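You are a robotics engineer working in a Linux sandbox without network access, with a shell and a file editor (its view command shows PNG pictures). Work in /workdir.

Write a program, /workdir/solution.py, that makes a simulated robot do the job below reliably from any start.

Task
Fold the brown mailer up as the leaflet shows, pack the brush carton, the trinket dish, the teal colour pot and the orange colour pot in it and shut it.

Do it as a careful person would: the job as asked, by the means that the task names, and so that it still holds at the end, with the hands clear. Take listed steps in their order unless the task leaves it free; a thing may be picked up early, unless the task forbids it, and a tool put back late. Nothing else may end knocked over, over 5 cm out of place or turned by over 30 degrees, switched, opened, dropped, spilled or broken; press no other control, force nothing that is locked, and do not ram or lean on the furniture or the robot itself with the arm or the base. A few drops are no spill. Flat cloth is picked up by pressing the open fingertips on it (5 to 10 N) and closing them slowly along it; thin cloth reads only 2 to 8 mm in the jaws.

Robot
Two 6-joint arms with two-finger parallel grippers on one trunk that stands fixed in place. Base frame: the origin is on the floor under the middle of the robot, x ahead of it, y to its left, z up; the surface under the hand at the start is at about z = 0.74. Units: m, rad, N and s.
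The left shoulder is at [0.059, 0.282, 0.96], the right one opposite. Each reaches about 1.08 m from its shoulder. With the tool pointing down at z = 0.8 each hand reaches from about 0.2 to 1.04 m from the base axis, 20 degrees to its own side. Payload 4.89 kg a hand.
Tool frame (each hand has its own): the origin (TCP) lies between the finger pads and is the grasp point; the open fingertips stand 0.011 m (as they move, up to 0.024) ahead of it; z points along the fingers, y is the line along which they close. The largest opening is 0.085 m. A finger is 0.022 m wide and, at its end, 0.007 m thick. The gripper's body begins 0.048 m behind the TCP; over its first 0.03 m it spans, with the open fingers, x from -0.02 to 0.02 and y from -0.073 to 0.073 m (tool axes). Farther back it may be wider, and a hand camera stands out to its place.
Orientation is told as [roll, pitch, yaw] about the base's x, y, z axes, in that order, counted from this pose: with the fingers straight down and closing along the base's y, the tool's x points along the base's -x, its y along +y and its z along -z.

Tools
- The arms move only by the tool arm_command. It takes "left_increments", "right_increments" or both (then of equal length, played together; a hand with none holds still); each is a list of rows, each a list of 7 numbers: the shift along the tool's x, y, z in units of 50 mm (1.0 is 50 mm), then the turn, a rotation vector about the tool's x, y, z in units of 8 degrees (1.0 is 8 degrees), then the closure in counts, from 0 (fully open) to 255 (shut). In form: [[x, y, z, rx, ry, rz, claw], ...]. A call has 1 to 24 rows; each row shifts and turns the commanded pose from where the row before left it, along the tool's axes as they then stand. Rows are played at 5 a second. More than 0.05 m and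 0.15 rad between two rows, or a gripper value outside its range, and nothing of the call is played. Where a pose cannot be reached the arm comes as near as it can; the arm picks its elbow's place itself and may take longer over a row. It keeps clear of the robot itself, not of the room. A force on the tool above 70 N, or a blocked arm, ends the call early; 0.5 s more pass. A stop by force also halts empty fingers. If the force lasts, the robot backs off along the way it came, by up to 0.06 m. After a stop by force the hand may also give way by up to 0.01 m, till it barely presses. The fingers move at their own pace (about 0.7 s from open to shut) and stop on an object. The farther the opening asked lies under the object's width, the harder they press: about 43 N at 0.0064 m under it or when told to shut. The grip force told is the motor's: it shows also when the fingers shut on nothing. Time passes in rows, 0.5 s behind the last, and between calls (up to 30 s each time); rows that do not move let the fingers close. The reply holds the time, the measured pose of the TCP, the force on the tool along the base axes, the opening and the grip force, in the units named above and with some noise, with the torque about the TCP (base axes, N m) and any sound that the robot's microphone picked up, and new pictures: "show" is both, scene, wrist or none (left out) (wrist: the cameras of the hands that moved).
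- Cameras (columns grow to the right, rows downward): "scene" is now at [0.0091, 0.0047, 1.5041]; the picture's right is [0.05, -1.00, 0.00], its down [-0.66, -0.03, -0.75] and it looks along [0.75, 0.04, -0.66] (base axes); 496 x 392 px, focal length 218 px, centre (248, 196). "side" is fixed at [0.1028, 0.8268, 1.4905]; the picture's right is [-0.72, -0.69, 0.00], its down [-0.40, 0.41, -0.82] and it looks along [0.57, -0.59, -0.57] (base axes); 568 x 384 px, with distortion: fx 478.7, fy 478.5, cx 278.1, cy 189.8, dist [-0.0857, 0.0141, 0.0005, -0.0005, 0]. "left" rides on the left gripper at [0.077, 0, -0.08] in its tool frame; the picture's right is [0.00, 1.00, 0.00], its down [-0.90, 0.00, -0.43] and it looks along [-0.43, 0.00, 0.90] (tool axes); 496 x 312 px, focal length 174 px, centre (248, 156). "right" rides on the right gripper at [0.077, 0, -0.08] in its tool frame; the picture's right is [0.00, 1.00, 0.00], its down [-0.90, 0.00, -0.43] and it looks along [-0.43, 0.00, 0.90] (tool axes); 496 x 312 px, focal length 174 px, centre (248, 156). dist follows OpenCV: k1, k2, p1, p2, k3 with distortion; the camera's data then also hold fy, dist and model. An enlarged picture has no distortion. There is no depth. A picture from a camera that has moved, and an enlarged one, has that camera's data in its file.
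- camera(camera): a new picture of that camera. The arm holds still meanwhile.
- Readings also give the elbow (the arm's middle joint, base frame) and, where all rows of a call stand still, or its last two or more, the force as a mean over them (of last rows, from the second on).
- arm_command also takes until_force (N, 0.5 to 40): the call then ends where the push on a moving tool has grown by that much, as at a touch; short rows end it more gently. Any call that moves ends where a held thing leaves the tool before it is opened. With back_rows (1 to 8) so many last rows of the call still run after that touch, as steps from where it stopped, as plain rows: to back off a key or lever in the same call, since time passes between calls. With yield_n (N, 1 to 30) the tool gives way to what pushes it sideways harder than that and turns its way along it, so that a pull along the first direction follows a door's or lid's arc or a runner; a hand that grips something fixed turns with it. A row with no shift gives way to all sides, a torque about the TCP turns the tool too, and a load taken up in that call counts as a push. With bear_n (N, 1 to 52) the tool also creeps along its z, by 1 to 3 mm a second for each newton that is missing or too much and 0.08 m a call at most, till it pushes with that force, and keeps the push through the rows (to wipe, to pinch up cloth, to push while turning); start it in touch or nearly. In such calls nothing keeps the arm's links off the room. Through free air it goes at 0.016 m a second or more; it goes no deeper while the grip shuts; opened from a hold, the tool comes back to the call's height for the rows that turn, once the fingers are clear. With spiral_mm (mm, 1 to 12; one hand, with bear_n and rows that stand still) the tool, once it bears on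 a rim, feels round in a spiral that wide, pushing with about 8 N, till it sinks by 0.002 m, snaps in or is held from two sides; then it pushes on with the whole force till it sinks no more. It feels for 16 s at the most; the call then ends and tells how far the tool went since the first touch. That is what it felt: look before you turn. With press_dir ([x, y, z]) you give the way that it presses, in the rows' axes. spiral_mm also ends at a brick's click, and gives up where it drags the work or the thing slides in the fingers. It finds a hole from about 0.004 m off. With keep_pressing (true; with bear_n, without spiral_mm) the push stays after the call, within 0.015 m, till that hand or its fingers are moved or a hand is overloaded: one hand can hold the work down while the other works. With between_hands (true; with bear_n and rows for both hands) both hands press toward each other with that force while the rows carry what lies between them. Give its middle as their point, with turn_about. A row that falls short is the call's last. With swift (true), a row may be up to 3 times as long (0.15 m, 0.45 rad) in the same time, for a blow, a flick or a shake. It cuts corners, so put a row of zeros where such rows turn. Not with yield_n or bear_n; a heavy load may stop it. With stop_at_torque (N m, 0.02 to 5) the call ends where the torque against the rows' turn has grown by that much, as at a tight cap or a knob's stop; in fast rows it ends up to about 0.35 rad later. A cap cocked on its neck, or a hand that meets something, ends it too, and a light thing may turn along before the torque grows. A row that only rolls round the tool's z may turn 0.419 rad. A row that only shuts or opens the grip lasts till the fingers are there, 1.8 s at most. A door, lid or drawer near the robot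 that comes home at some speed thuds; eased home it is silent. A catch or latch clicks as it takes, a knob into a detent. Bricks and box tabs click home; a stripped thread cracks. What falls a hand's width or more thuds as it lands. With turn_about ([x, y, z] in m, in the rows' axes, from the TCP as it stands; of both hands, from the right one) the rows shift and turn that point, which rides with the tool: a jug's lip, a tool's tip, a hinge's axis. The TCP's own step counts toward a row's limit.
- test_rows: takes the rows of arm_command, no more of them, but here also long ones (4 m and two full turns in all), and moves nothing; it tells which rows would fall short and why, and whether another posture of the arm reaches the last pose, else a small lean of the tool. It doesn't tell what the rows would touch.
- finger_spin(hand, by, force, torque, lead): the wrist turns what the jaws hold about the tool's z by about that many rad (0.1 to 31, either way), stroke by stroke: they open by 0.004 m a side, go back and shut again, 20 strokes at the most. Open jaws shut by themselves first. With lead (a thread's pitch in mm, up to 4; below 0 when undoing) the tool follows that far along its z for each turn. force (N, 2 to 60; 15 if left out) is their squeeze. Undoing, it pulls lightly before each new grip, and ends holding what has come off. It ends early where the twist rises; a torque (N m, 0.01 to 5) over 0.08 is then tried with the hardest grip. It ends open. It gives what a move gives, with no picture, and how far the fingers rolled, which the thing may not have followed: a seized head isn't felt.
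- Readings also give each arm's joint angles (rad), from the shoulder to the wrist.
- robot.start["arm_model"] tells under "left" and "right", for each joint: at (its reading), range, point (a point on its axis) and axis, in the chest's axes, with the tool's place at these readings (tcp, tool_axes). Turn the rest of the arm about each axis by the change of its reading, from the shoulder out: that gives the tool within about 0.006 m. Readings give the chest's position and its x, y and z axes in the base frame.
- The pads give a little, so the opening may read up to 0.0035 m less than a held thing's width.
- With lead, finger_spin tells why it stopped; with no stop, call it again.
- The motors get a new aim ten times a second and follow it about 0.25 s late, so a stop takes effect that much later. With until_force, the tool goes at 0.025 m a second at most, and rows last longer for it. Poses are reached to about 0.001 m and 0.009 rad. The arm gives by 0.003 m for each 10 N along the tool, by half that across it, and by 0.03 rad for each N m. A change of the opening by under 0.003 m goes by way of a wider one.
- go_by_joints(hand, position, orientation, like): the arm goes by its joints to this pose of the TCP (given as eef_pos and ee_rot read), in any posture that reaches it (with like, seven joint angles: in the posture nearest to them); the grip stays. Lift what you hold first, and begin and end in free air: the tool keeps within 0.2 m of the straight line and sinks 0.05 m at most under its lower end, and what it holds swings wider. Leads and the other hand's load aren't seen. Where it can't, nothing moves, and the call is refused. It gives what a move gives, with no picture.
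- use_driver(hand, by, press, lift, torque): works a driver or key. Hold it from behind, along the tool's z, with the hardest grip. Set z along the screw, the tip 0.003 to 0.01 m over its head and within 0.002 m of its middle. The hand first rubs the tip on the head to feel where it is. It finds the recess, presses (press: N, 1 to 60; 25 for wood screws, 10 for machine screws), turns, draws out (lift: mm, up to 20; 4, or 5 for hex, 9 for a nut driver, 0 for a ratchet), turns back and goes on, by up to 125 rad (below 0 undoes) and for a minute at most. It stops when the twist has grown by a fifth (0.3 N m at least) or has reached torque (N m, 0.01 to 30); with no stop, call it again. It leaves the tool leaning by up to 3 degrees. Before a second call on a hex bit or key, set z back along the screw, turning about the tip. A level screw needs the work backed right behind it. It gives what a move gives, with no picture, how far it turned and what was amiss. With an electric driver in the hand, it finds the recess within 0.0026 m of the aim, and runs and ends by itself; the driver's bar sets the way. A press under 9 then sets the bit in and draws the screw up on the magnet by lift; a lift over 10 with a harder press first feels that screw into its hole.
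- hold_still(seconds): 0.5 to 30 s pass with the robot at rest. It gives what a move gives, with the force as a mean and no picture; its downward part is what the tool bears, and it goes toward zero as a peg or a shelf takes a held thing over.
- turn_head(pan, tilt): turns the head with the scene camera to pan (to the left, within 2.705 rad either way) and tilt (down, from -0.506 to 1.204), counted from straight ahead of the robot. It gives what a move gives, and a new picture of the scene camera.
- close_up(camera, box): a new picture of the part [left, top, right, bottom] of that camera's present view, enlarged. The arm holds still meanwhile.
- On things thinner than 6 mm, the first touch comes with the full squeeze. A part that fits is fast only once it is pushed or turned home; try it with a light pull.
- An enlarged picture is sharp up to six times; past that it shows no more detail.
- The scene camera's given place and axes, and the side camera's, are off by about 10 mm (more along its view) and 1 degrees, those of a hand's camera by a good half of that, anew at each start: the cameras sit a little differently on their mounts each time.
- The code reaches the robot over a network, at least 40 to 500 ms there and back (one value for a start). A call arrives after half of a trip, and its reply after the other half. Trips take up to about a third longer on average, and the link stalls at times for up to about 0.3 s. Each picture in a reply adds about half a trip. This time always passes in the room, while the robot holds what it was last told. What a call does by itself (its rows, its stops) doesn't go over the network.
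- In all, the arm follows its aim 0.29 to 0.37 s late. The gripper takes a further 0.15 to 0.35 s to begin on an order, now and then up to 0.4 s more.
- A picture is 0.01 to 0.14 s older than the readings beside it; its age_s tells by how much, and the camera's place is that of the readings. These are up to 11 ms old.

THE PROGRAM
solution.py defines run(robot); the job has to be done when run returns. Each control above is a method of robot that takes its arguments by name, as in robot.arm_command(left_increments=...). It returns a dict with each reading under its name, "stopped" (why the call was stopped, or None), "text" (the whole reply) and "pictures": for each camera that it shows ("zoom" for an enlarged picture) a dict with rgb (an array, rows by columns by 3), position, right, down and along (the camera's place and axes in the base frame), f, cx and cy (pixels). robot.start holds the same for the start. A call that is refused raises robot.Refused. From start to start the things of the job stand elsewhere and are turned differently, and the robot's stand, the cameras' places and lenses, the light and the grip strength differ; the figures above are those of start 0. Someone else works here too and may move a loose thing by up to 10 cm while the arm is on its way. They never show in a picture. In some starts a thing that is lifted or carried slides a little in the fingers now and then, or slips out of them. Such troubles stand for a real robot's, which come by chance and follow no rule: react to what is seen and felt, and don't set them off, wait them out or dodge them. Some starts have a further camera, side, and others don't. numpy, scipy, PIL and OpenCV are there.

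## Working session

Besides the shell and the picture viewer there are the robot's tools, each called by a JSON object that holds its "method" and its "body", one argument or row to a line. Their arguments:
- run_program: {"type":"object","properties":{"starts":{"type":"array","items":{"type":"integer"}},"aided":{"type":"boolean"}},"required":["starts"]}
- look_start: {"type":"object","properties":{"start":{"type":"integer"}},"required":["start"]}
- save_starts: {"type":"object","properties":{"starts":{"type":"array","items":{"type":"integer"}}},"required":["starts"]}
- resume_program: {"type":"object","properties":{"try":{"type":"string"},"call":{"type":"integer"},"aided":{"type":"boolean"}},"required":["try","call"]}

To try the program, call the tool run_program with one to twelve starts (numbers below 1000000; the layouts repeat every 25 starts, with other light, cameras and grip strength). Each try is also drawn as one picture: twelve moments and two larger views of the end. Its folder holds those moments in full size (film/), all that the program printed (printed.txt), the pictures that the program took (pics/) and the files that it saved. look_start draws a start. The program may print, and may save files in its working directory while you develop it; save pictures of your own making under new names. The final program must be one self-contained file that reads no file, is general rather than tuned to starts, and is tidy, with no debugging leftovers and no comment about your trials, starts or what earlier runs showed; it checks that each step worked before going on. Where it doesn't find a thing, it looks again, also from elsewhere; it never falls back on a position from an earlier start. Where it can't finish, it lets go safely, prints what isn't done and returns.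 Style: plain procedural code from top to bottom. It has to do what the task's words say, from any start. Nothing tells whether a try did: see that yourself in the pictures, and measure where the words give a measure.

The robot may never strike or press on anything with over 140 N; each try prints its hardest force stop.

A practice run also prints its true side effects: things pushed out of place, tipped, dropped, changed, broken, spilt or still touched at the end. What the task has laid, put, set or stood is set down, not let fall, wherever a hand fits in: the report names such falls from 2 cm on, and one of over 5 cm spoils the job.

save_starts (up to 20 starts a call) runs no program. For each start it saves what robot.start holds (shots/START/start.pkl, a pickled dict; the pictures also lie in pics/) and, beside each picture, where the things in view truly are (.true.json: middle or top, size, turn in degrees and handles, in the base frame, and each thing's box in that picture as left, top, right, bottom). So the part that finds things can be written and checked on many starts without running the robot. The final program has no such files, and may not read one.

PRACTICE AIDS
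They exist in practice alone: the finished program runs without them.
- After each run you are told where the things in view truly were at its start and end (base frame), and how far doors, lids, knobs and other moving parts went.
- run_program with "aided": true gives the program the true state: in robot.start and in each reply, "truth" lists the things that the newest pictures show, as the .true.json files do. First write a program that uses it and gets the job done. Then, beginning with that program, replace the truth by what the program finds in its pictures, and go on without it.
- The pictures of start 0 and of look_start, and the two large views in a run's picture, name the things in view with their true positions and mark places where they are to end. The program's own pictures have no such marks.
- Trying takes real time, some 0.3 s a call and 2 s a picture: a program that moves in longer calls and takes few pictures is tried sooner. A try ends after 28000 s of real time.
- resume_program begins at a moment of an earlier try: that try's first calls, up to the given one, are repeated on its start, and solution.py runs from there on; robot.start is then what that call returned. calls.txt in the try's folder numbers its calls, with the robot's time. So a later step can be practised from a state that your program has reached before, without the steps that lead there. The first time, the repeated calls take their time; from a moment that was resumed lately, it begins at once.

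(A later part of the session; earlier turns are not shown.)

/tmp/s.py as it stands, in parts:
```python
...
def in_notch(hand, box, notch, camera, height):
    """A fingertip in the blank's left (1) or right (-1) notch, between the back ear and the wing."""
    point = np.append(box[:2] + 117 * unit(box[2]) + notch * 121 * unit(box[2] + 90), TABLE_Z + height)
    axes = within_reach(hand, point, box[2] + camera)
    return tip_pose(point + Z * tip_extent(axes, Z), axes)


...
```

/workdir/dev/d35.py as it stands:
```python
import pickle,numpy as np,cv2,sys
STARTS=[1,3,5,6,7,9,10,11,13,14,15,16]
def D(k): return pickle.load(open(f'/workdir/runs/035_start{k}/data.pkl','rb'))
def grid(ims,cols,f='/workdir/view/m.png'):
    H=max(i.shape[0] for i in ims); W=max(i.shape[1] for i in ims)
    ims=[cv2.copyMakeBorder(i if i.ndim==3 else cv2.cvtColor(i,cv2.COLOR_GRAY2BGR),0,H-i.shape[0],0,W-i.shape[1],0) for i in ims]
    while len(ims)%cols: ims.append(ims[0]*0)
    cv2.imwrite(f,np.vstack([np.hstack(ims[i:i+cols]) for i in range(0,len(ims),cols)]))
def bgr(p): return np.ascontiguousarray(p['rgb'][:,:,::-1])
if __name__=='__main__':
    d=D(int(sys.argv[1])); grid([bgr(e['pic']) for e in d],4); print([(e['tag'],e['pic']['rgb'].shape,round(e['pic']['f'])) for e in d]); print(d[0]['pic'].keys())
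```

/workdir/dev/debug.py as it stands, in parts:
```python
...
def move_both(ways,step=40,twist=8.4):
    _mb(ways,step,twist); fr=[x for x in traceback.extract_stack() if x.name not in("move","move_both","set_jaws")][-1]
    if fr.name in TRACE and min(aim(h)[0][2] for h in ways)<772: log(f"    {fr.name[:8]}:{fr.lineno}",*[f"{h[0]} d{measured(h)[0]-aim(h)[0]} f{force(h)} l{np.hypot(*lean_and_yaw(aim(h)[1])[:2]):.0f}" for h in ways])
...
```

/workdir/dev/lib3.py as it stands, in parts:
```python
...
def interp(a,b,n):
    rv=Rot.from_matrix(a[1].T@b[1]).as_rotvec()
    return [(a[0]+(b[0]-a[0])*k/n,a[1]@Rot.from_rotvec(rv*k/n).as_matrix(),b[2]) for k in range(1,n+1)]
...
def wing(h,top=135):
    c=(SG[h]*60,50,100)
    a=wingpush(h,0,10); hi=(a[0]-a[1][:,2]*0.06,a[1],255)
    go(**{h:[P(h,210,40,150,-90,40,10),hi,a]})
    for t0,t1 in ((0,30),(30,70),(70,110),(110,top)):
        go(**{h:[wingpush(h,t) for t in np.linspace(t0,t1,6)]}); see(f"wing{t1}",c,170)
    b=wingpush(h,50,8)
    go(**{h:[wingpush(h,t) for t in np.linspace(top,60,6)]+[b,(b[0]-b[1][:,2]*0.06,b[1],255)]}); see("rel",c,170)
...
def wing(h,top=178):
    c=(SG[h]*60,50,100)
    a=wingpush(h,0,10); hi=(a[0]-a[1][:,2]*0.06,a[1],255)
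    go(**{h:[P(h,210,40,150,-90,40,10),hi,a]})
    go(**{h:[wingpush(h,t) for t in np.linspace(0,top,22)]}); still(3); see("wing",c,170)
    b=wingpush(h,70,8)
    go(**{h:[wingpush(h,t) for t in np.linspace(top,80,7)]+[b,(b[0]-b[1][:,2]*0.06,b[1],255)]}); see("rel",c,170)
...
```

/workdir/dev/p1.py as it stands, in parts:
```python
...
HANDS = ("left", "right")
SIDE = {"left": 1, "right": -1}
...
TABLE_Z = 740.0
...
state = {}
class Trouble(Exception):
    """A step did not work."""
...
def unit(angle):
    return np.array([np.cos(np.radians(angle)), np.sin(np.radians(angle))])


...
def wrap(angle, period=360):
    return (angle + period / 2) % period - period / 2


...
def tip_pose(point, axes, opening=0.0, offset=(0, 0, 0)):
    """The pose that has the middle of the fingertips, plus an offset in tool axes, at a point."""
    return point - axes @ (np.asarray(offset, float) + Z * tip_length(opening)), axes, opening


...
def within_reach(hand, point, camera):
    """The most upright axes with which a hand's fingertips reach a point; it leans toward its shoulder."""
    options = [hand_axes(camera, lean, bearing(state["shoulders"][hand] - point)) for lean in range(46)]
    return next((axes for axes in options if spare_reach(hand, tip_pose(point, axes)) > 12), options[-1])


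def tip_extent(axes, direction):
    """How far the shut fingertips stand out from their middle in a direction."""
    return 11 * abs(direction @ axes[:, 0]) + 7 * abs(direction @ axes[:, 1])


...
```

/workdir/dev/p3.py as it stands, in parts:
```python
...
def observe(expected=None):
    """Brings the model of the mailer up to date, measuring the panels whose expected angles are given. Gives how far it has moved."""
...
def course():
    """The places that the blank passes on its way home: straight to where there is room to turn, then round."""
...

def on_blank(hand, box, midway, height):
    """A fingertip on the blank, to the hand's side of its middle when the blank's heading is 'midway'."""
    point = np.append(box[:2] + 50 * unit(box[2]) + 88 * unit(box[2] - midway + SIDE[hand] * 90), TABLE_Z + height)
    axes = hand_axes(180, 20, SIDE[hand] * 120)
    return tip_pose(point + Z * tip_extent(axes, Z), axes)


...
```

```bash
cd /workdir/dev && cat p4.py p5.py
```

```text
# ---------------------------------------------------------------- folding the tray

def pin(hand, u, v, camera, lean, toward, depth=10):
    """Pins the mailer to the table with shut fingertips."""
    move(hand, at(hand, u, v, 18, camera, lean, toward))
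    move(hand, at(hand, u, v, 1 - depth, camera, lean, toward), step=6)
    expect(8 < force(hand)[2] < 60, "the mailer is not held down")


def approach(way):
    """Takes the hands along poses that depend on the mailer's place, and follows if it has moved meanwhile."""
    move_both(way())
    for _ in range(3):
        if observe() < 5:
            return
        move_both({hand: poses[-1:] for hand, poses in way().items()})
    raise Trouble("the mailer does not lie still")


def pin_base(hand):
    approach(lambda: {hand: [at(hand, 25, -2, 130, -45, 15, -20)]})
    pin(hand, 25, -2, -45, 15, -20)


def unpin(hand):
    move(hand, raised(aim(hand), 135))
    rest(hand)


def is_near(name, angle, tolerance):
    return abs(state["folds"][name] - angle) <= tolerance


def behind_front_wall(angle, u, radius=42, lean=0):
    return at("right", u, *swung((-56, 0), radius, 180 - angle), -90, lean, -90, offset=(-11, 0, 0))


def raise_front_wall():
    """The front wall lies over the table's edge: a slanted finger lifts it and folds it well past upright, as it springs back."""
    approach(lambda: {"left": [at("left", 15, 25, 110, 0, 25, 20)], "right": [at("right", 30, -150, 110, -90, 20, -90)]})
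    pin("left", 15, 25, 0, 25, 20)
    move("right", behind_front_wall(20, 30, 85, 35), behind_front_wall(-12, 30, 68, 35))
    move("right", *[behind_front_wall(angle, np.interp(angle, [40, 110], [30, 50]), np.interp(angle, [-12, 15, 50], [52, 48, 42]),
                                      np.interp(angle, [30, 80], [35, 0])) for angle in np.linspace(-12, 150, 24)], step=8)
    wait(3)
    move("right", *[behind_front_wall(angle, 50) for angle in range(140, 70, -15)], at("right", 50, -100, 110, -90))
    move("left", raised(aim("left"), 110))
    rest(*HANDS)
    observe({"front wall": 84, "left front ear": -10, "right front ear": -10})
    expect(is_near("front wall", 88, 22), "the front wall does not stand")


def lifting_base(angle, opening=0):
    """The right hand holding the front wall while the base swings up about the back crease."""
    lean = angle * 0.44
    v, z = swung((56, 0), 114, 180 - angle) + 12 * unit(90 - lean)
    return at("right", 50, v, z, 0, lean, 90, opening)


def behind_lid(angle):
    """The right fingertips under the lid, sliding in toward the back wall as both swing up."""
    stages = [20, 90, 105, 120, 135, 145, 160]
    radius = np.interp(angle, stages, [172, 170, 160, 120, 72, 46, 42])
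    lean = np.interp(angle, stages, [65, 60, 50, 35, 20, 10, 5])
    u = np.interp(angle, stages, [65, 65, 62, 55, 45, 35, 30])
    out = unit(angle - 90)
    v, z = swung((56, 0), radius, angle) + out * (1 + 11 * abs(out[0]) + 7 * abs(out[1]) * np.sin(np.radians(lean)))
    return at("right", u, v, z, -90, lean, 0)


def crease_back_wall():
    """Nothing gets under the flat lid, so the back wall is pinned and the base swung up instead: the lid then lifts off the table."""
    approach(lambda: {"right": [at("right", 50, -57, 100, opening=35)]})
    move("right", at("right", 50, -57, 13, opening=35), step=20)
    set_jaws("right", 0)
    expect(1 < jaws("right") < 6, "the fingers have missed the front wall")
    state["box"] = state["home"]
    move("right", lifting_base(0), step=10)
    approach(lambda: {"left": [at("left", 60, 82, 100, 0, 25, 0)]})
    pin("left", 60, 82, 0, 25, 0, depth=7)
    move("right", *[lifting_base(angle) for angle in range(7, 64, 7)])
    wait(1)
    move("right", *[lifting_base(angle) for angle in range(56, 27, -7)])
    move("left", raised(aim("left"), 30), at("left", 150, 60, 90, 0, 25, 0))
    move_both({"right": [lifting_base(angle) for angle in (21, 14, 7, 0)], "left": [at("left", 130, -5, 60, 0, 35, 0)]})
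    pin("left", 130, -5, 0, 35, 0, depth=7)
    set_jaws("right", 28)
    move("right", at("right", 50, -58, 100, opening=28))
    rest("right")
    observe({"back wall": 22})
    expect(state["folds"]["back wall"] > 12, "the lid has not lifted off the table")


def fold_back_wall():
    """Swings the lid and the back wall far over the base, then does the front wall again, so that both stay upright."""
    crease_back_wall()
    move("right", at("right", 200, 60, 130, -90, 10, 0), at("right", 160, 225, 90, -90, 50, 0), at("right", 110, 225, 42, -90, 65, 0))
    move("right", at("right", 65, 222, 42, -90, 65, 0), step=20)
    move("right", *[behind_lid(angle) for angle in [*range(20, 91, 7), *np.arange(96, 160, 4.5)]])
    wait(8)
    move("right", *[behind_lid(angle) for angle in range(150, 69, -10)], at("right", 200, 150, 170, -90, 40, 0), ready("right"))
    move("right", at("right", 40, -110, 130, -90), at("right", 40, -100, 45, -90))
    move("right", *[behind_front_wall(angle, 40) for angle in np.linspace(70, 159, 13)])
    wait(8)
    move("right", *[behind_front_wall(angle, 40) for angle in range(150, 70, -15)], at("right", 40, -100, 110, -90))
    move("left", raised(aim("left"), 110))
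    rest(*HANDS)
    observe({"back wall": 92, "lid": 0, "front wall": 93, **{f"{hand} {end} ear": -20 for hand in HANDS for end in ("front", "back")}})
    expect(is_near("back wall", 93, 10) and is_near("front wall", 93, 10), "the front and back walls do not stand upright")


def behind_flap(hand, hinge, end, radius, z, angle, lean, toward, gap=0):
    """Shut fingertips on the outer face of an upright flap that is turned in by an angle, at the front (-1) or back (1) end."""
    out = unit(end * (90 - angle))
    axes = at(hand, 0, 0, 0, -90, lean, toward)[1]
    u, v = swung(hinge, radius, -end * angle) + out * (1 + gap + tip_extent(axes, level(box_bearing(hand, bearing(out)))))
    return at(hand, u, v, z, -90, lean, toward)


def behind_ear(hand, end, angle, gap=0):
    toward = end * np.interp(angle, [-35, 0, 45, 90, 165], [55, 30, 10, -5, -25] if end < 0 else [38, 25, 3, -10, -25])
    lean = 40 if end < 0 else np.interp(angle, [-30, 0, 60, 110], [41, 48, 48, 40])
    return behind_flap(hand, (88.3, end * 57), end, 33, 12, angle, lean, toward, gap)


def fold_ears(hand):
    """Turns the two ears of one side in, far enough for them to spring back to square."""
    pin_base(OTHER[hand])
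    for end in (1, -1):
        start, finish = behind_ear(hand, end, -30, 10), behind_ear(hand, end, 75, 5)
        move(hand, raised(start, 100), raised(start, 20), start)
        move(hand, *[behind_ear(hand, end, angle) for angle in np.linspace(-30, 168, 21)])
        wait(1)
        move(hand, *[behind_ear(hand, end, angle) for angle in np.linspace(168, 85, 6)], finish, backed(finish, 60), raised(backed(finish, 60), 60))
    rest(hand)
    unpin(OTHER[hand])
    ears = [f"{hand} front ear", f"{hand} back ear"]
    observe(dict.fromkeys(ears, 90))
    expect(all(state["folds"][name] > 55 for name in ears), f"the {hand} ears have not turned in")


def crease_side(hand):
    """Wedges the edge of the flat side flap off the table, so that a finger can get under it."""
    def at_edge(u, z):
        return at(hand, u, 0, z, offset=(-11, 0, 0))

    move(hand, at_edge(218, 100), at_edge(214, 20))
    move(hand, at_edge(213, 6), at_edge(212, -1), at_edge(197, -1), step=3)
    move(hand, *[at_edge(*swung((147.5, -1), 49.5, angle)) for angle in [1.5, 3, 4.5, *np.arange(6, 53, 2.5)]])
    move(hand, at_edge(190, 46), at_edge(222, 45))
    rest(hand)
    observe({f"{hand} inner wall": 18})
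    expect(state["folds"][f"{hand} inner wall"] > 10, f"the {hand} side flap has not lifted")


def roll_side(hand):
    """Raises the outer wall, tips the inner wall over the ears and presses the two creases between them."""
    def under(u, z, lean):
        return at(hand, u, -10, z, 0, lean, 0, offset=(-11, 0, 0))

    move(hand, under(218, 100, 15), under(218, 40, 15))
    move(hand, under(214, 11, 22), under(197, 11, 22), step=10)
    move(hand, *[under(*swung((90.8, 1), np.interp(angle, [10, 40], [103, 95]), angle), np.interp(angle, [10, 60], [25, 35]))
                 for angle in range(10, 91, 8)])
    move(hand, *[under(*swung((90, 60), radius, angle), lean) for angle, radius, lean in ((105, 33, 35), (120, 30, 35), (135, 26, 35), (148, 20, 32))])
    move(hand, at(hand, 88, -10, 62, 0, 30, 0), step=3)
    move(hand, *[at(hand, u, -10, z, 0, lean, 0) for u, z, lean in ((88, 58, 30), (86.9, 54, 25), (86.9, 51, 15), (87.5, 49, 5), (88, 46, 0))],
         step=2, twist=4)
    move(hand, at(hand, 88, -10, 66, 0, 10, 0), at(hand, 120, -10, 85, 0, 20, 0), at(hand, 170, -10, 90, 0, 20, 0), step=15)


def close_side(hand):
    """Takes the sprung double wall between the fingers, stands it up and squeezes it shut over the ears."""
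    def astride(u, z, lean, opening):
        return at(hand, u, 0, z, -90, lean, 0, opening, (0, SIDE[hand] * opening / 2, 0))

    move(hand, astride(185, 70, 30, 38), astride(170, 42, 35, 38))
    move(hand, astride(92.5, 45, 35, 38), step=10)
    move(hand, astride(92.5, 38, 25, 36), astride(92.5, 28, 12, 32), astride(92.3, 20, 0, 24), step=4, twist=4)
    for opening in (16, 10, 6, 2):
        move(hand, astride(min(92.3, 88.5 + opening / 2), 14, 0, opening), step=3)
    thickness = jaws(hand)
    move(hand, astride(105, 16, 0, 33))
    move(hand, astride(105, 25, 0, 70))
    move(hand, raised(aim(hand), 80))
    expect(4 < thickness < 12, f"the {hand} wall has not closed over the ears")


def lock_side(hand):
    """Presses on the double wall until its two tabs click into the base."""
    move(hand, at(hand, 88.5, -10, 105))
    state["clicks"] = 0
    for v in (-10, 15, -25):
        move(hand, at(hand, 88.5, v, 62), step=15)
        move(hand, at(hand, 88.5, v, 51), step=2)
        move(hand, at(hand, 88.5, v, 70))
        if state["clicks"] >= 2:
            break
    move(hand, raised(aim(hand), 60))


def fold_side(hand):
    pin_base(OTHER[hand])
    crease_side(hand)
    roll_side(hand)
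    close_side(hand)
    lock_side(hand)
    rest(hand)
    unpin(OTHER[hand])
    state["folds"].update({f"{hand} {panel}": 90 for panel in ("wall top", "inner wall", "front ear", "back ear")})
    observe({f"{hand} outer wall": 90, "back wall": 90, "lid": state["folds"]["lid"]})
    expect(is_near(f"{hand} outer wall", 90, 8), f"the {hand} wall has not locked")


# ---------------------------------------------------------------- packing

# Each item is gripped this high over its underside, the wrist pitched toward the hand's camera. In the box it is tilted
# about its lower edge, so that the hand's knuckles stay clear of the nearest wall.
PACKING = {
    "teal pot": {"hand": "right", "grip": 10, "pitch": 15, "spot": (52, 21), "camera": -90, "tilt": 18, "toward": 180},
    "orange pot": {"hand": "right", "grip": 10, "pitch": 15, "spot": (52, -21), "camera": -90, "tilt": 18, "toward": 180},
    "brush carton": {"hand": "left", "grip": 8, "pitch": 0, "spot": (21, 34), "camera": 0, "tilt": 24, "toward": -90},
    "trinket dish": {"hand": "left", "grip": 7, "pitch": 10, "spot": (18, -13), "camera": -90, "tilt": 0, "toward": 0}}


def pose_in_box(name):
    plan, half = PACKING[name], ITEMS[name]["size"][1] / 2
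    hand, (u, v) = plan["hand"], plan["spot"]
    camera, toward = box_bearing(hand, plan["camera"]), box_bearing(hand, plan["toward"])
    tilt = turn(level(toward + 90), plan["tilt"])
    underside = box_point(SIDE[hand] * u, v, 3) + half * (level(toward) - tilt @ level(toward))
    return grip_pose(name, underside, tilt @ hand_axes(camera, plan["pitch"], camera), tilt @ Z)


def look_inside(hand):
    """The places of the items that lie in the box."""
    move(hand, at(hand, 70, -28, 130, 180, 20, 0))
    wait()
    view = look(hand)
    middle = box_point(0, 0)[:2]
    places = {name: spot_item(name, [view], middle - (55, 85), middle + (55, 85)) for name in ITEMS}
    return {name: place for name, place in places.items() if place is not None}


def pack(name):
    hand, (u, v) = PACKING[name]["hand"], PACKING[name]["spot"]
    grip = pick(name, True)
    move(hand, raised(grip, 40), opened(at(hand, 215, -25, 90, PACKING[name]["camera"], 15, -90), grip[2]), step=25)
    observe()
    down = pose_in_box(name)
    above = box_point(SIDE[hand] * u / 2, min(v, 0) - 10, 115), down[1], grip[2]
    move(hand, above, opened(raised(down, 50), grip[2]), step=25)
    put_down(name, down)
    move(hand, opened(above, aim(hand)[2]), step=20)
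    inside = look_inside(hand)
    rest(hand)
    expect(name in inside, f"the {name} is not in the box")
    del state["items"][name]


# ---------------------------------------------------------------- shutting

def hold_front_wall(hand):
    def astride(height):
        return backed(opened(at(hand, 46, -58.5, 36, 0, 25, -9), 24), height)

    approach(lambda: {hand: [astride(110)]})
    move(hand, astride(30), astride(0), step=25)
    set_jaws(hand, 0)
    expect(1 < jaws(hand) < 6, "the fingers have missed the front wall")


def release_front_wall(hand):
    set_jaws(hand, 24)
    move(hand, backed(aim(hand), 50), opened(at(hand, 150, -70, 125, 0, 25, -9), 24))


def behind_wing(hand, angle, gap=0):
    return behind_flap(hand, (82.2, 62), 1, 36, 88, angle, 50, np.interp(angle, [0, 45, 90, 175], [25, 3, -10, -35]), gap)


def fold_wing(hand):
    """Turns a wing flat against the upright lid, so that it springs back to a little past square and will pass inside the wall."""
    hold_front_wall(OTHER[hand])
    start, finish = behind_wing(hand, 0, 10), behind_wing(hand, 70, 8)
    move(hand, at(hand, 210, 40, 150, -90, 40, 10), backed(start, 40), start)
    move(hand, *[behind_wing(hand, angle) for angle in np.linspace(0, 178, 22)])
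    wait(3)
    move(hand, *[behind_wing(hand, angle) for angle in np.linspace(178, 80, 7)], finish, backed(finish, 60))
    release_front_wall(OTHER[hand])
    rest(*HANDS)
    observe({f"{hand} wing": 95, "lid": state["folds"]["lid"]})
    expect(state["folds"][f"{hand} wing"] > 75, f"the {hand} wing has not turned in")


def lid_edge(lid):
    """(v, z) of the crease between the lid and its tuck flap."""
    return swung((59.8, 55.3), 109.4, 90 + lid)


def on_tuck_flap(lid, tuck, opening=0, radius=22):
    return opened(at("right", 35, *swung(lid_edge(lid), radius, 90 + lid + tuck), 0, lid + tuck, -90), opening)


def astride_lid(lid, tuck, down_flap, down_lid, lean=None, opening=None):
    """One right fingertip outside the tuck flap and the other on the lid, each so far from the crease between them."""
    near = swung(lid_edge(lid), down_flap, 90 + lid + tuck) + unit(lid + tuck)
    far = swung(lid_edge(lid), down_lid, lid - 90) + unit(lid)
    if lean is None:
        lean, opening = bearing(far - near), np.linalg.norm(far - near)
    return at("right", 0, *swung(near, opening / 2, lean), 0, lean, -90, opening)


def fold_tuck_flap():
    hold_front_wall("left")
    move("right", at("right", 170, 20, 260, 0, 10, 0), at("right", 35, 50, 270, opening=40), on_tuck_flap(-4, 4, 40, 85), on_tuck_flap(-4, 4, 40))
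    set_jaws("right", 0)
    expect(1 < jaws("right") < 6, "the fingers have missed the tuck flap")
    move("right", *[on_tuck_flap(np.interp(angle, [0, 105], [-4, -14]), angle) for angle in np.linspace(5, 105, 15)])
    wait(1)
    move("right", *[on_tuck_flap(np.interp(angle, [55, 105], [-4, -14]), angle) for angle in np.linspace(98, 57, 7)])
    set_jaws("right", 40)
    move("right", on_tuck_flap(-4, 57, 40, 80))
    state["folds"]["tuck flap"] = 53


def shut_lid():
    """Brings the lid down with its tuck flap held in, the left hand standing behind the box so that it cannot slide off."""
    start = astride_lid(-5, 55, 24, 0, 0, 70)
    move("right", raised(start, 50), raised(start, 12))
    move("right", astride_lid(-3, 70, 28, 0, 0, 70), astride_lid(0, 92, 32, 0, 0, 70), step=10)
    release_front_wall("left")
    move("right", astride_lid(15, 92, 33, 0, -5, 65), astride_lid(30, 92, 33, 0, -15, 60), step=10)
    behind = [at("left", 150, 100, 90, -60, 50, 30), at("left", 15, 90, 26, -60, 50, 30)]
    move("left", at("left", 200, 0, 130, -30, 35, 10), *behind)
    move("left", at("left", 10, 70, 24, -60, 50, 30), step=6)
    for stage in ((40, 93, 33, 42), (50, 96, 31, 41), (60, 100, 29, 39), (66, 100, 27, 38), (71, 98, 24, 36), (76, 96, 19, 34)):
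        move("right", astride_lid(*stage), step=10)
    set_jaws("right", 60)
    move("right", raised(aim("right"), 60))
    move("left", *behind[::-1])
    rest(*HANDS)
    state["folds"]["tuck flap"] = 92
    observe({"lid": 76})
    expect(state["folds"]["lid"] > 66, "the tuck flap has not gone in")


def press_lid():
    approach(lambda: {"right": [at("right", 0, -35, 125, -45)]})
    move("right", at("right", 0, -35, 95, -45), at("right", 0, -35, 58, -45), step=5)
    wait(3)
    move("right", at("right", 0, -35, 125, -45), step=10)
    rest("right")
    observe({"lid": 90})
    expect(is_near("lid", 90, 5), "the lid does not stay shut")


# ---------------------------------------------------------------- the job

def begin(robot):
    state.update(robot=robot, clicks=0, carried=None, seats={}, folds={}, items={}, box=np.array([800.0, 0, 0]), edge=0)
    state["mounts"] = {camera: np.zeros(6) for camera in ("scene",) + HANDS}
    state["head view"] = as_view(robot.start["pictures"]["scene"], "scene")
    note(robot.start)
    state["aim"] = {hand: measured(hand) for hand in HANDS}
    state["readings since stop"] = dict.fromkeys(HANDS, 1000)
    chest = np.array(robot.start["chest position"])
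    state["shoulders"] = {hand: (chest + robot.start["arm_model"][hand]["point"][0]) * 1000 for hand in HANDS}


JOB = [(calibrate,), (make_room,), (bring_home,), (raise_front_wall,), (fold_back_wall,),
       (fold_ears, "right"), (fold_ears, "left"), (fold_side, "left"), (fold_side, "right"), *[(pack, name) for name in PACKING],
       (fold_wing, "left"), (fold_wing, "right"), (fold_tuck_flap,), (shut_lid,), (press_lid,), (step_aside,)]


def run(robot):
    begin(robot)
    for step, *arguments in JOB:
        step(*arguments)
```

```bash
cd /workdir/dev && cat debug.py build.sh obs.py mont.py; ls /workdir /workdir/runs | head -120
```

```text
# ================= DEV ONLY
import pickle,sys,traceback
np.set_printoptions(precision=1,suppress=True,linewidth=200)
TRACE=("bring_home",)
DBG={"calls":0,"truth":[],"t":0,"n":0}
def log(*a):
    with open("log.txt","a") as f: print(*a,file=f)
class Proxy:
    def __init__(s,r): s.r=r; s.start=r.start; s.Refused=r.Refused
    def __getattr__(s,n):
        def f(**k):
            DBG["calls"]+=1; r=getattr(s.r,n)(**k)
            if r.get("truth") and n=="close_up": DBG["truth"]=r["truth"]
            DBG["t"]=r.get("time_s",DBG["t"])
            odd=[l[:150] for l in r["text"].split("\n") if n=="arm_command" and any(w in l for w in ("reach","clear","short","heard","block"))]
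            if odd or r.get("stopped"):
                fr=[x for x in traceback.extract_stack() if x.name not in("f","move","move_both","set_jaws")][-1]
                log(f"   !! #{DBG['calls']} {fr.name}:{fr.lineno}",(r.get("stopped") or "")[:110],*odd)
            return r
        return f
def short(n): return "".join(w[0] for w in n.split()) if n!="lid" else n
def true_box():
    T={t["name"]:t for t in DBG["truth"]}
    if "brown mailer" not in T: return None,{}
    m=T["brown mailer"]; A=[(0,0)]; B=[m["centre"][:2]]
    for k,p in {"front wall":(0,-56),"back wall":(0,56),"left outer wall":(-90.8,0),"right outer wall":(90.8,0)}.items():
        if "brown mailer "+k in T: A.append(p); B.append(T["brown mailer "+k]["pivot"][:2])
    A=np.array(A)@[1,1j]; B=np.array(B)@[1000,1000j]; z=((B-B.mean())*np.conj(A-A.mean())).sum()+4000*np.exp(1j*np.radians(m["yaw"])); z/=abs(z); c=B.mean()-z*A.mean()
    return np.array([c.real,c.imag,np.degrees(np.angle(z))+90]),{k[13:].replace("lid wing","wing"):t["now"] for k,t in T.items() if k.startswith("brown mailer ") and "now" in t}
_fit=fit_mailer
def fit_mailer(*a,**k): DBG["share"]=_fit(*a,**k); return DBG["share"]
_views=mailer_views
def mailer_views():
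    V=_views(); DBG["views"]=V; return V
_observe=observe
def observe(expected=None):
    import copy; before=copy.deepcopy({k:state[k] for k in("box","folds","mounts","edge")})
    try: return _observe(expected)
    finally:
        b,a=true_box(); DBG["n"]+=1; fr=[x for x in traceback.extract_stack() if x.name not in("observe",)][-1]
        s=f"  o{DBG['n']} #{DBG['calls']} {fr.name[:12]} s{DBG['share']:.2f} {state['box']}"
        if b is not None: s+=f" e{wrap(state['box']-b)}"
        s+="".join(f" {short(n)}={state['folds'][n]:.0f}"+(f"/{a[n]:.0f}" if n in a else "") for n in expected or {})
        s+="".join(f" ({short(n)} {v:.0f})" for n,v in a.items() if n not in(expected or {}) and abs(v-state['folds'].get(n,0))>4)
        log(s); pickle.dump((before,expected,[{**v,"rgb":np.uint8(np.clip(v["rgb"]*160,0,255))} for v in DBG["views"]],b,a),open(f"obs{DBG['n']:02d}.pkl","wb"))
_mb=move_both
def move_both(ways,step=40,twist=8.4):
    _mb(ways,step,twist); fr=[x for x in traceback.extract_stack() if x.name not in("move","move_both","set_jaws")][-1]
    if fr.name in TRACE and min(aim(h)[0][2] for h in ways)<772: log(f"    {fr.name[:8]}:{fr.lineno}",*[f"{h[0]} d{measured(h)[0]-aim(h)[0]} f{force(h)} l{np.hypot(*lean_and_yaw(aim(h)[1])[:2]):.0f}" for h in ways])
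_expect=expect
def expect(c,m):
    if not c: log(f"   XX #{DBG['calls']}",m,[round(jaws(h),1) for h in HANDS],force("left"),force("right"))
    _expect(c,m)
def logged(step,k):
    def f(*a):
        log(f"{k} {step.__name__}{a or ''} #{DBG['calls']} t{DBG['t']:.0f}")
        pickle.dump(({k:v for k,v in state.items() if k!="robot"},DBG["calls"],DBG["n"]),open(f"state{k:02d}.pkl","wb"))
        if k>=STOP: raise SystemExit
        return step(*a)
    f.__name__=step.__name__; return f
_run=run; _begin=begin
def run(robot):
    global begin,JOB
    JOB=[(logged(s[0],k),*s[1:]) for k,s in enumerate(JOB)]
    if RESUME:
        def begin(r):
            s,DBG["calls"],DBG["n"]=pickle.load(open(f"/workdir/runs/{RESUME[0]}/state{RESUME[1]:02d}.pkl","rb")); state.update(s,robot=r)
        JOB=JOB[RESUME[1]:]
    try: _run(Proxy(robot))
    except SystemExit: pass
    except Trouble as t: print("TROUBLE",t)
    log("end",DBG["t"])
#!/bin/bash
# usage: build.sh [STOP] [RESUME_DIR STEP]
cd /workdir; cat dev/p[0-9]*.py dev/debug.py > solution.py; echo "STOP=${1:-99}" >> solution.py
if [ -n "$2" ]; then echo "RESUME=('$2',$3)" >> solution.py; grep "^$3 " runs/$2/log.txt; else echo "RESUME=None" >> solution.py; fi
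"""usage: obs.py RUN n n ...  redoes the observation offline and draws it"""
import sys,glob,pickle; sys.path.insert(0,'/workdir/dev')
for f in sorted(glob.glob('/workdir/dev/p[0-9]*.py')): exec(open(f).read())
from d35 import grid
np.set_printoptions(precision=1,suppress=True,linewidth=200)
def short(n): return "".join(w[0] for w in n.split()) if n!="lid" else n
def overlay(v,reach=2):
    im=np.ascontiguousarray(np.uint8(np.clip(v['rgb'][:,:,::-1]*200,0,255)))
    for o in panel_outlines(state['box'],state['folds']): cv2.polylines(im,[np.int32(np.clip(project(v,o)-.5,-2000,2000)*16)],True,(255,0,0),1,cv2.LINE_AA,4)
    for p in match_edges(v,reach)[1]: cv2.circle(im,tuple(np.int32((p-.5)*16)),20,(0,220,0),-1,cv2.LINE_AA,4)
    return im
def load(run,n):
    before,expected,V,b,a=pickle.load(open(f'/workdir/runs/{run}/obs{n:02d}.pkl','rb')); state.update({'edge':596,**before}); V=[{**v,'rgb':np.float32(v['rgb'])/160} for v in V]
    return expected,V,b,a
_fit=fit_mailer
def fit_mailer(*a,**k): state['share']=_fit(*a,**k); return state['share']
def redo(run,n):
    global mailer_views,table_views,spot_mailer
    expected,V,b,a=load(run,n); mailer_views=table_views=lambda:V; spot_mailer=lambda *a:0
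    try: observe(expected)
    except Trouble as t: print(t)
    print(run,n,f"s{state['share']:.2f}",state['box'],wrap(state['box']-b) if b is not None else '',*[f"{short(k)}={state['folds'][k]:.0f}/{a.get(k,np.nan):.0f}" for k in expected or {}]); return V
if __name__=='__main__':
    ims=[]
    for x in sys.argv[1:]:
        if '_' in x: run=x
        else: ims+=[overlay(v) for v in redo(run,int(x))]
    grid(ims,3)
import sys,glob,cv2,numpy as np,os
# usage: mont.py run cols scale pattern...
run=sorted(glob.glob(f'/workdir/runs/{sys.argv[1]}*'))[-1] if sys.argv[1]!='last' else sorted(glob.glob('/workdir/runs/*'))[-1]
cols=int(sys.argv[2]); sc=float(sys.argv[3]); fs=[]
for p in sys.argv[4:]: fs+=sorted(glob.glob(f'{run}/pics/{p}*.png') or glob.glob(f'{run}/{p}*.png'))
ims=[]
for f in fs:
    im=cv2.imread(f); im=cv2.resize(im,None,fx=sc,fy=sc,interpolation=cv2.INTER_AREA if sc<1 else cv2.INTER_CUBIC)
    cv2.putText(im,os.path.basename(f)[:-4],(3,14),0,0.5,(0,0,255),1); ims.append(im)
H=max(i.shape[0] for i in ims); W=max(i.shape[1] for i in ims)
ims=[cv2.copyMakeBorder(i,0,H-i.shape[0],0,W-i.shape[1],0) for i in ims]
while len(ims)%cols: ims.append(ims[0]*0)
cv2.imwrite('/workdir/view/m.png',np.vstack([np.hstack(ims[i:i+cols]) for i in range(0,len(ims),cols)]))
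print(run,len(fs))
/workdir:
dev
pics
runs
shots
solution.py
start0
view

/workdir/runs:
002_start0
003_start0
004_start0
005_start0
006_start0
007_start0
008_start0
009_start7
010_start7
011_start0
012_start0
013_start0
014_start0
015_start0
016_start0
017_start0
018_start0
019_start0
020_start0
021_start0
022_start0
023_start0
024_start0
025_start0
026_start0
027_start0
028_start0
029_start0
030_start0
031_start0
032_start0
033_start0
034_start0
035_start1
035_start10
035_start11
035_start13
035_start14
035_start15
035_start16
035_start3
035_start5
035_start6
035_start7
035_start9
036_start10
037_start0
037_start6
038_start0
038_start11
039_start0
039_start11
040_start11
041_start11
042_start11
```

```bash
cd /workdir; sed -n '/^def choose_home/,/^# -.*folding the tray/p' runs/040_start11/solution.py | grep -v '^$' | sed -n '/def course/,/def needed/p;/def in_notch/,$p' | head -80; cat runs/040_start11/log.txt
```

```text
def course():
    """The places that the blank passes on its way home: straight to where there is room to turn, then round."""
    x, y, _ = state["home"]
    heading = wrap(state["box"][2])
    turning = [(x + np.interp(abs(angle), [0, 45], [50, 76]), y, angle) for angle in np.linspace(heading, 0, 2 + int(abs(heading) / 4))]
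    middles = np.concatenate([np.linspace((*box_point(0, 50)[:2], heading), turning[0], 8), turning[1:]])
    return [np.append(middle[:2] - 50 * unit(middle[2]), middle[2]) for middle in middles]
def needed_ground():
def in_notch(hand, box, notch, camera, height):
    """A fingertip in the blank's left (1) or right (-1) notch, between the back ear and the wing."""
    point = np.append(box[:2] + 120 * unit(box[2]) + notch * 122 * unit(box[2] + 90), TABLE_Z + height)
    axes = within_reach(hand, point, box[2] + camera)
    return tip_pose(point + Z * tip_extent(axes, Z), axes)
def bring_home():
    """Steers the flat blank over the table with a fingertip in each of its notches; half way round, the hands change over."""
    for _ in range(5):
        error = state["box"] - state["home"]
        heading = wrap(error[2])
        if abs(error[0]) < 10 and abs(error[1]) < 20 and abs(heading) < 6:
            return
        crossed = abs(heading) > 85
        notch = {hand: -SIDE[hand] if crossed else SIDE[hand] for hand in HANDS}
        camera = 0 if crossed else 180
        def ways(boxes, height, outward=0):
            return {hand: [in_notch(hand, box + Y * SIDE[hand] * outward, notch[hand], camera, height) for box in boxes] for hand in HANDS}
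        move_both(ways([state["box"]], 130, 120))
        move_both(ways([state["box"]], 90))
        move_both(ways([state["box"]], 30))
        if observe() > 5:
            continue
        boxes = [box for box in course() if abs(box[2]) > 73 or not crossed]
        move_both(ways(boxes[:1], 10), step=10)
        move_both(ways(boxes[:1], -0.5), step=3)
        expect(all(measured(hand)[0][2] < aim(hand)[0][2] + 4 for hand in HANDS), "a finger has missed its notch")
        move_both(ways(boxes, -0.5), step=10)
        move_both(ways(boxes[-1:], 90))
        move_both(ways(boxes[-1:], 130, 120))
        state["box"] = boxes[-1]
        observe()
    raise Trouble("the blank does not follow the fingers")
# ---------------------------------------------------------------- folding the tray
2 bring_home #58 t0
  o4 #64 bring_home s0.84 [ 799.5   21.  -126.2] e[-0.2 -0.3 -0.1]
    bring_ho:883 l d[-0.8 -0.5 -0.2] f[-0.1 -0.9 -0.4] l0 r d[-0.1  0.9  0.4] f[-0.3  0.7  0.8] l0
    bring_ho:885 l d[-1.2 -0.5  2.3] f[-0.5  1.6  6.1] l0 r d[0.3 1.  2.1] f[-1.3 -2.9  4. ] l4
  o5 #72 bring_home s0.97 [779.    5.5 -84.6] e[ 0.6 -0.3 -0. ]
  o6 #78 bring_home s0.92 [778.6   5.6 -84.6] e[ 0.2 -0.   0.1]
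    bring_ho:883 l d[-0.5  0.  -0.5] f[-0.9 -0.1  0.3] l21 r d[-0.5  1.5  0.8] f[ 0.3  0.9 -0.4] l0
    bring_ho:885 l d[ 0.6 -0.3  2.1] f[ 2.1 -1.5  7.9] l0 r d[-0.3  2.   2.3] f[-2.4 -0.9  5.1] l0
  o7 #93 bring_home s1.00 [698.9 -31.4 -11.6] e[0.2 0.  0.2]
  o8 #99 bring_home s0.98 [698.5 -31.3 -11.6] e[-0.   0.1  0.2]
    bring_ho:883 l d[-0.4  0.3  0.7] f[-0.5 -0.1  2.9] l0 r d[-0.3  2.3  0.5] f[0.7 0.6 0.9] l0
    bring_ho:885 l d[0.  0.9 0.4] f[ 0.7 -0.9  2.8] l0 r d[0.4 2.3 2.4] f[-1.6 -1.1  5. ] l0
  o9 #107 bring_home s1.00 [704.8 -36.5  -4.4] e[ 0.6  0.3 -0.2]
3 raise_front_wall #107 t162
end 162.3
```

View /workdir/start0/pics/000_side.png

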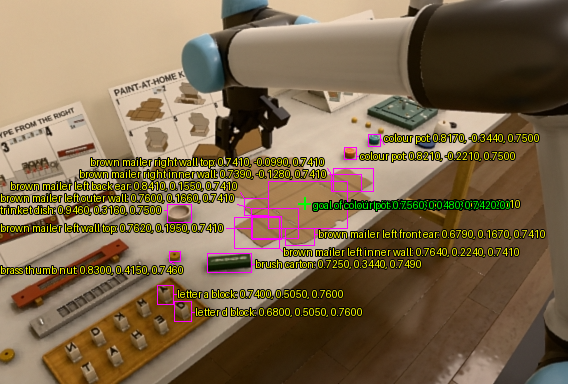

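```bash
cd /workdir/dev && python - <<'E'
s=open('p3.py').read()
i=s.index('def on_blank')
s=s[:i]+'''def in_notch(hand, box, crossed, height):
    """A fingertip in the notch between a back ear and a wing. It is never aimed below the table top beyond its edge."""
    point = box[:2] + 120 * unit(box[2]) + 122 * unit(box[2] + SIDE[hand] * (-90 if crossed else 90))
    point = np.append(point, TABLE_Z + max(height, np.interp(point[0] - state["edge"], [-5, 10], [1, -3])))
    axes = within_reach(hand, point, box[2] + (0 if crossed else 180))
    return tip_pose(point + Z * tip_extent(axes, Z), axes)


def is_home(depth=10, side=20, angle=6):
    error = state["box"] - state["home"]
    return abs(error[0]) < depth and abs(error[1]) < side and abs(wrap(error[2])) < angle


def bring_home():
    """Steers the flat blank over the table with a fingertip in each of its notches; half way round, the hands change over."""
    def steer(boxes, height, step=40, outward=0):
        move_both({hand: [in_notch(hand, box + Y * SIDE[hand] * outward, crossed, height) for box in boxes] for hand in HANDS}, step)

    for _ in range(7):
        if is_home():
            return
        crossed = abs(wrap(state["box"][2])) > 85
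        steer([state["box"]], 130, outward=120)
        steer([state["box"]], 90)
        steer([state["box"]], 30)
        boxes = [state["box"]]
        if observe() < 5:
            boxes = [box for box in course() if abs(box[2]) > 73 or not crossed]
            steer(boxes[:1], 10, step=10)
            steer(boxes[:1], -3, step=3)
            steer(boxes, -3, step=10)
            state["box"] = boxes[-1]
        steer(boxes[-1:], 90)
        steer(boxes[-1:], 130, outward=120)
        observe()
    raise Trouble("the blank does not follow the fingers")
'''
open('p3.py','w').write(s)
E
sed -i 's/^TRACE=.*/TRACE=("steer",)/' debug.py; ./build.sh
```

```text
(no output)
```

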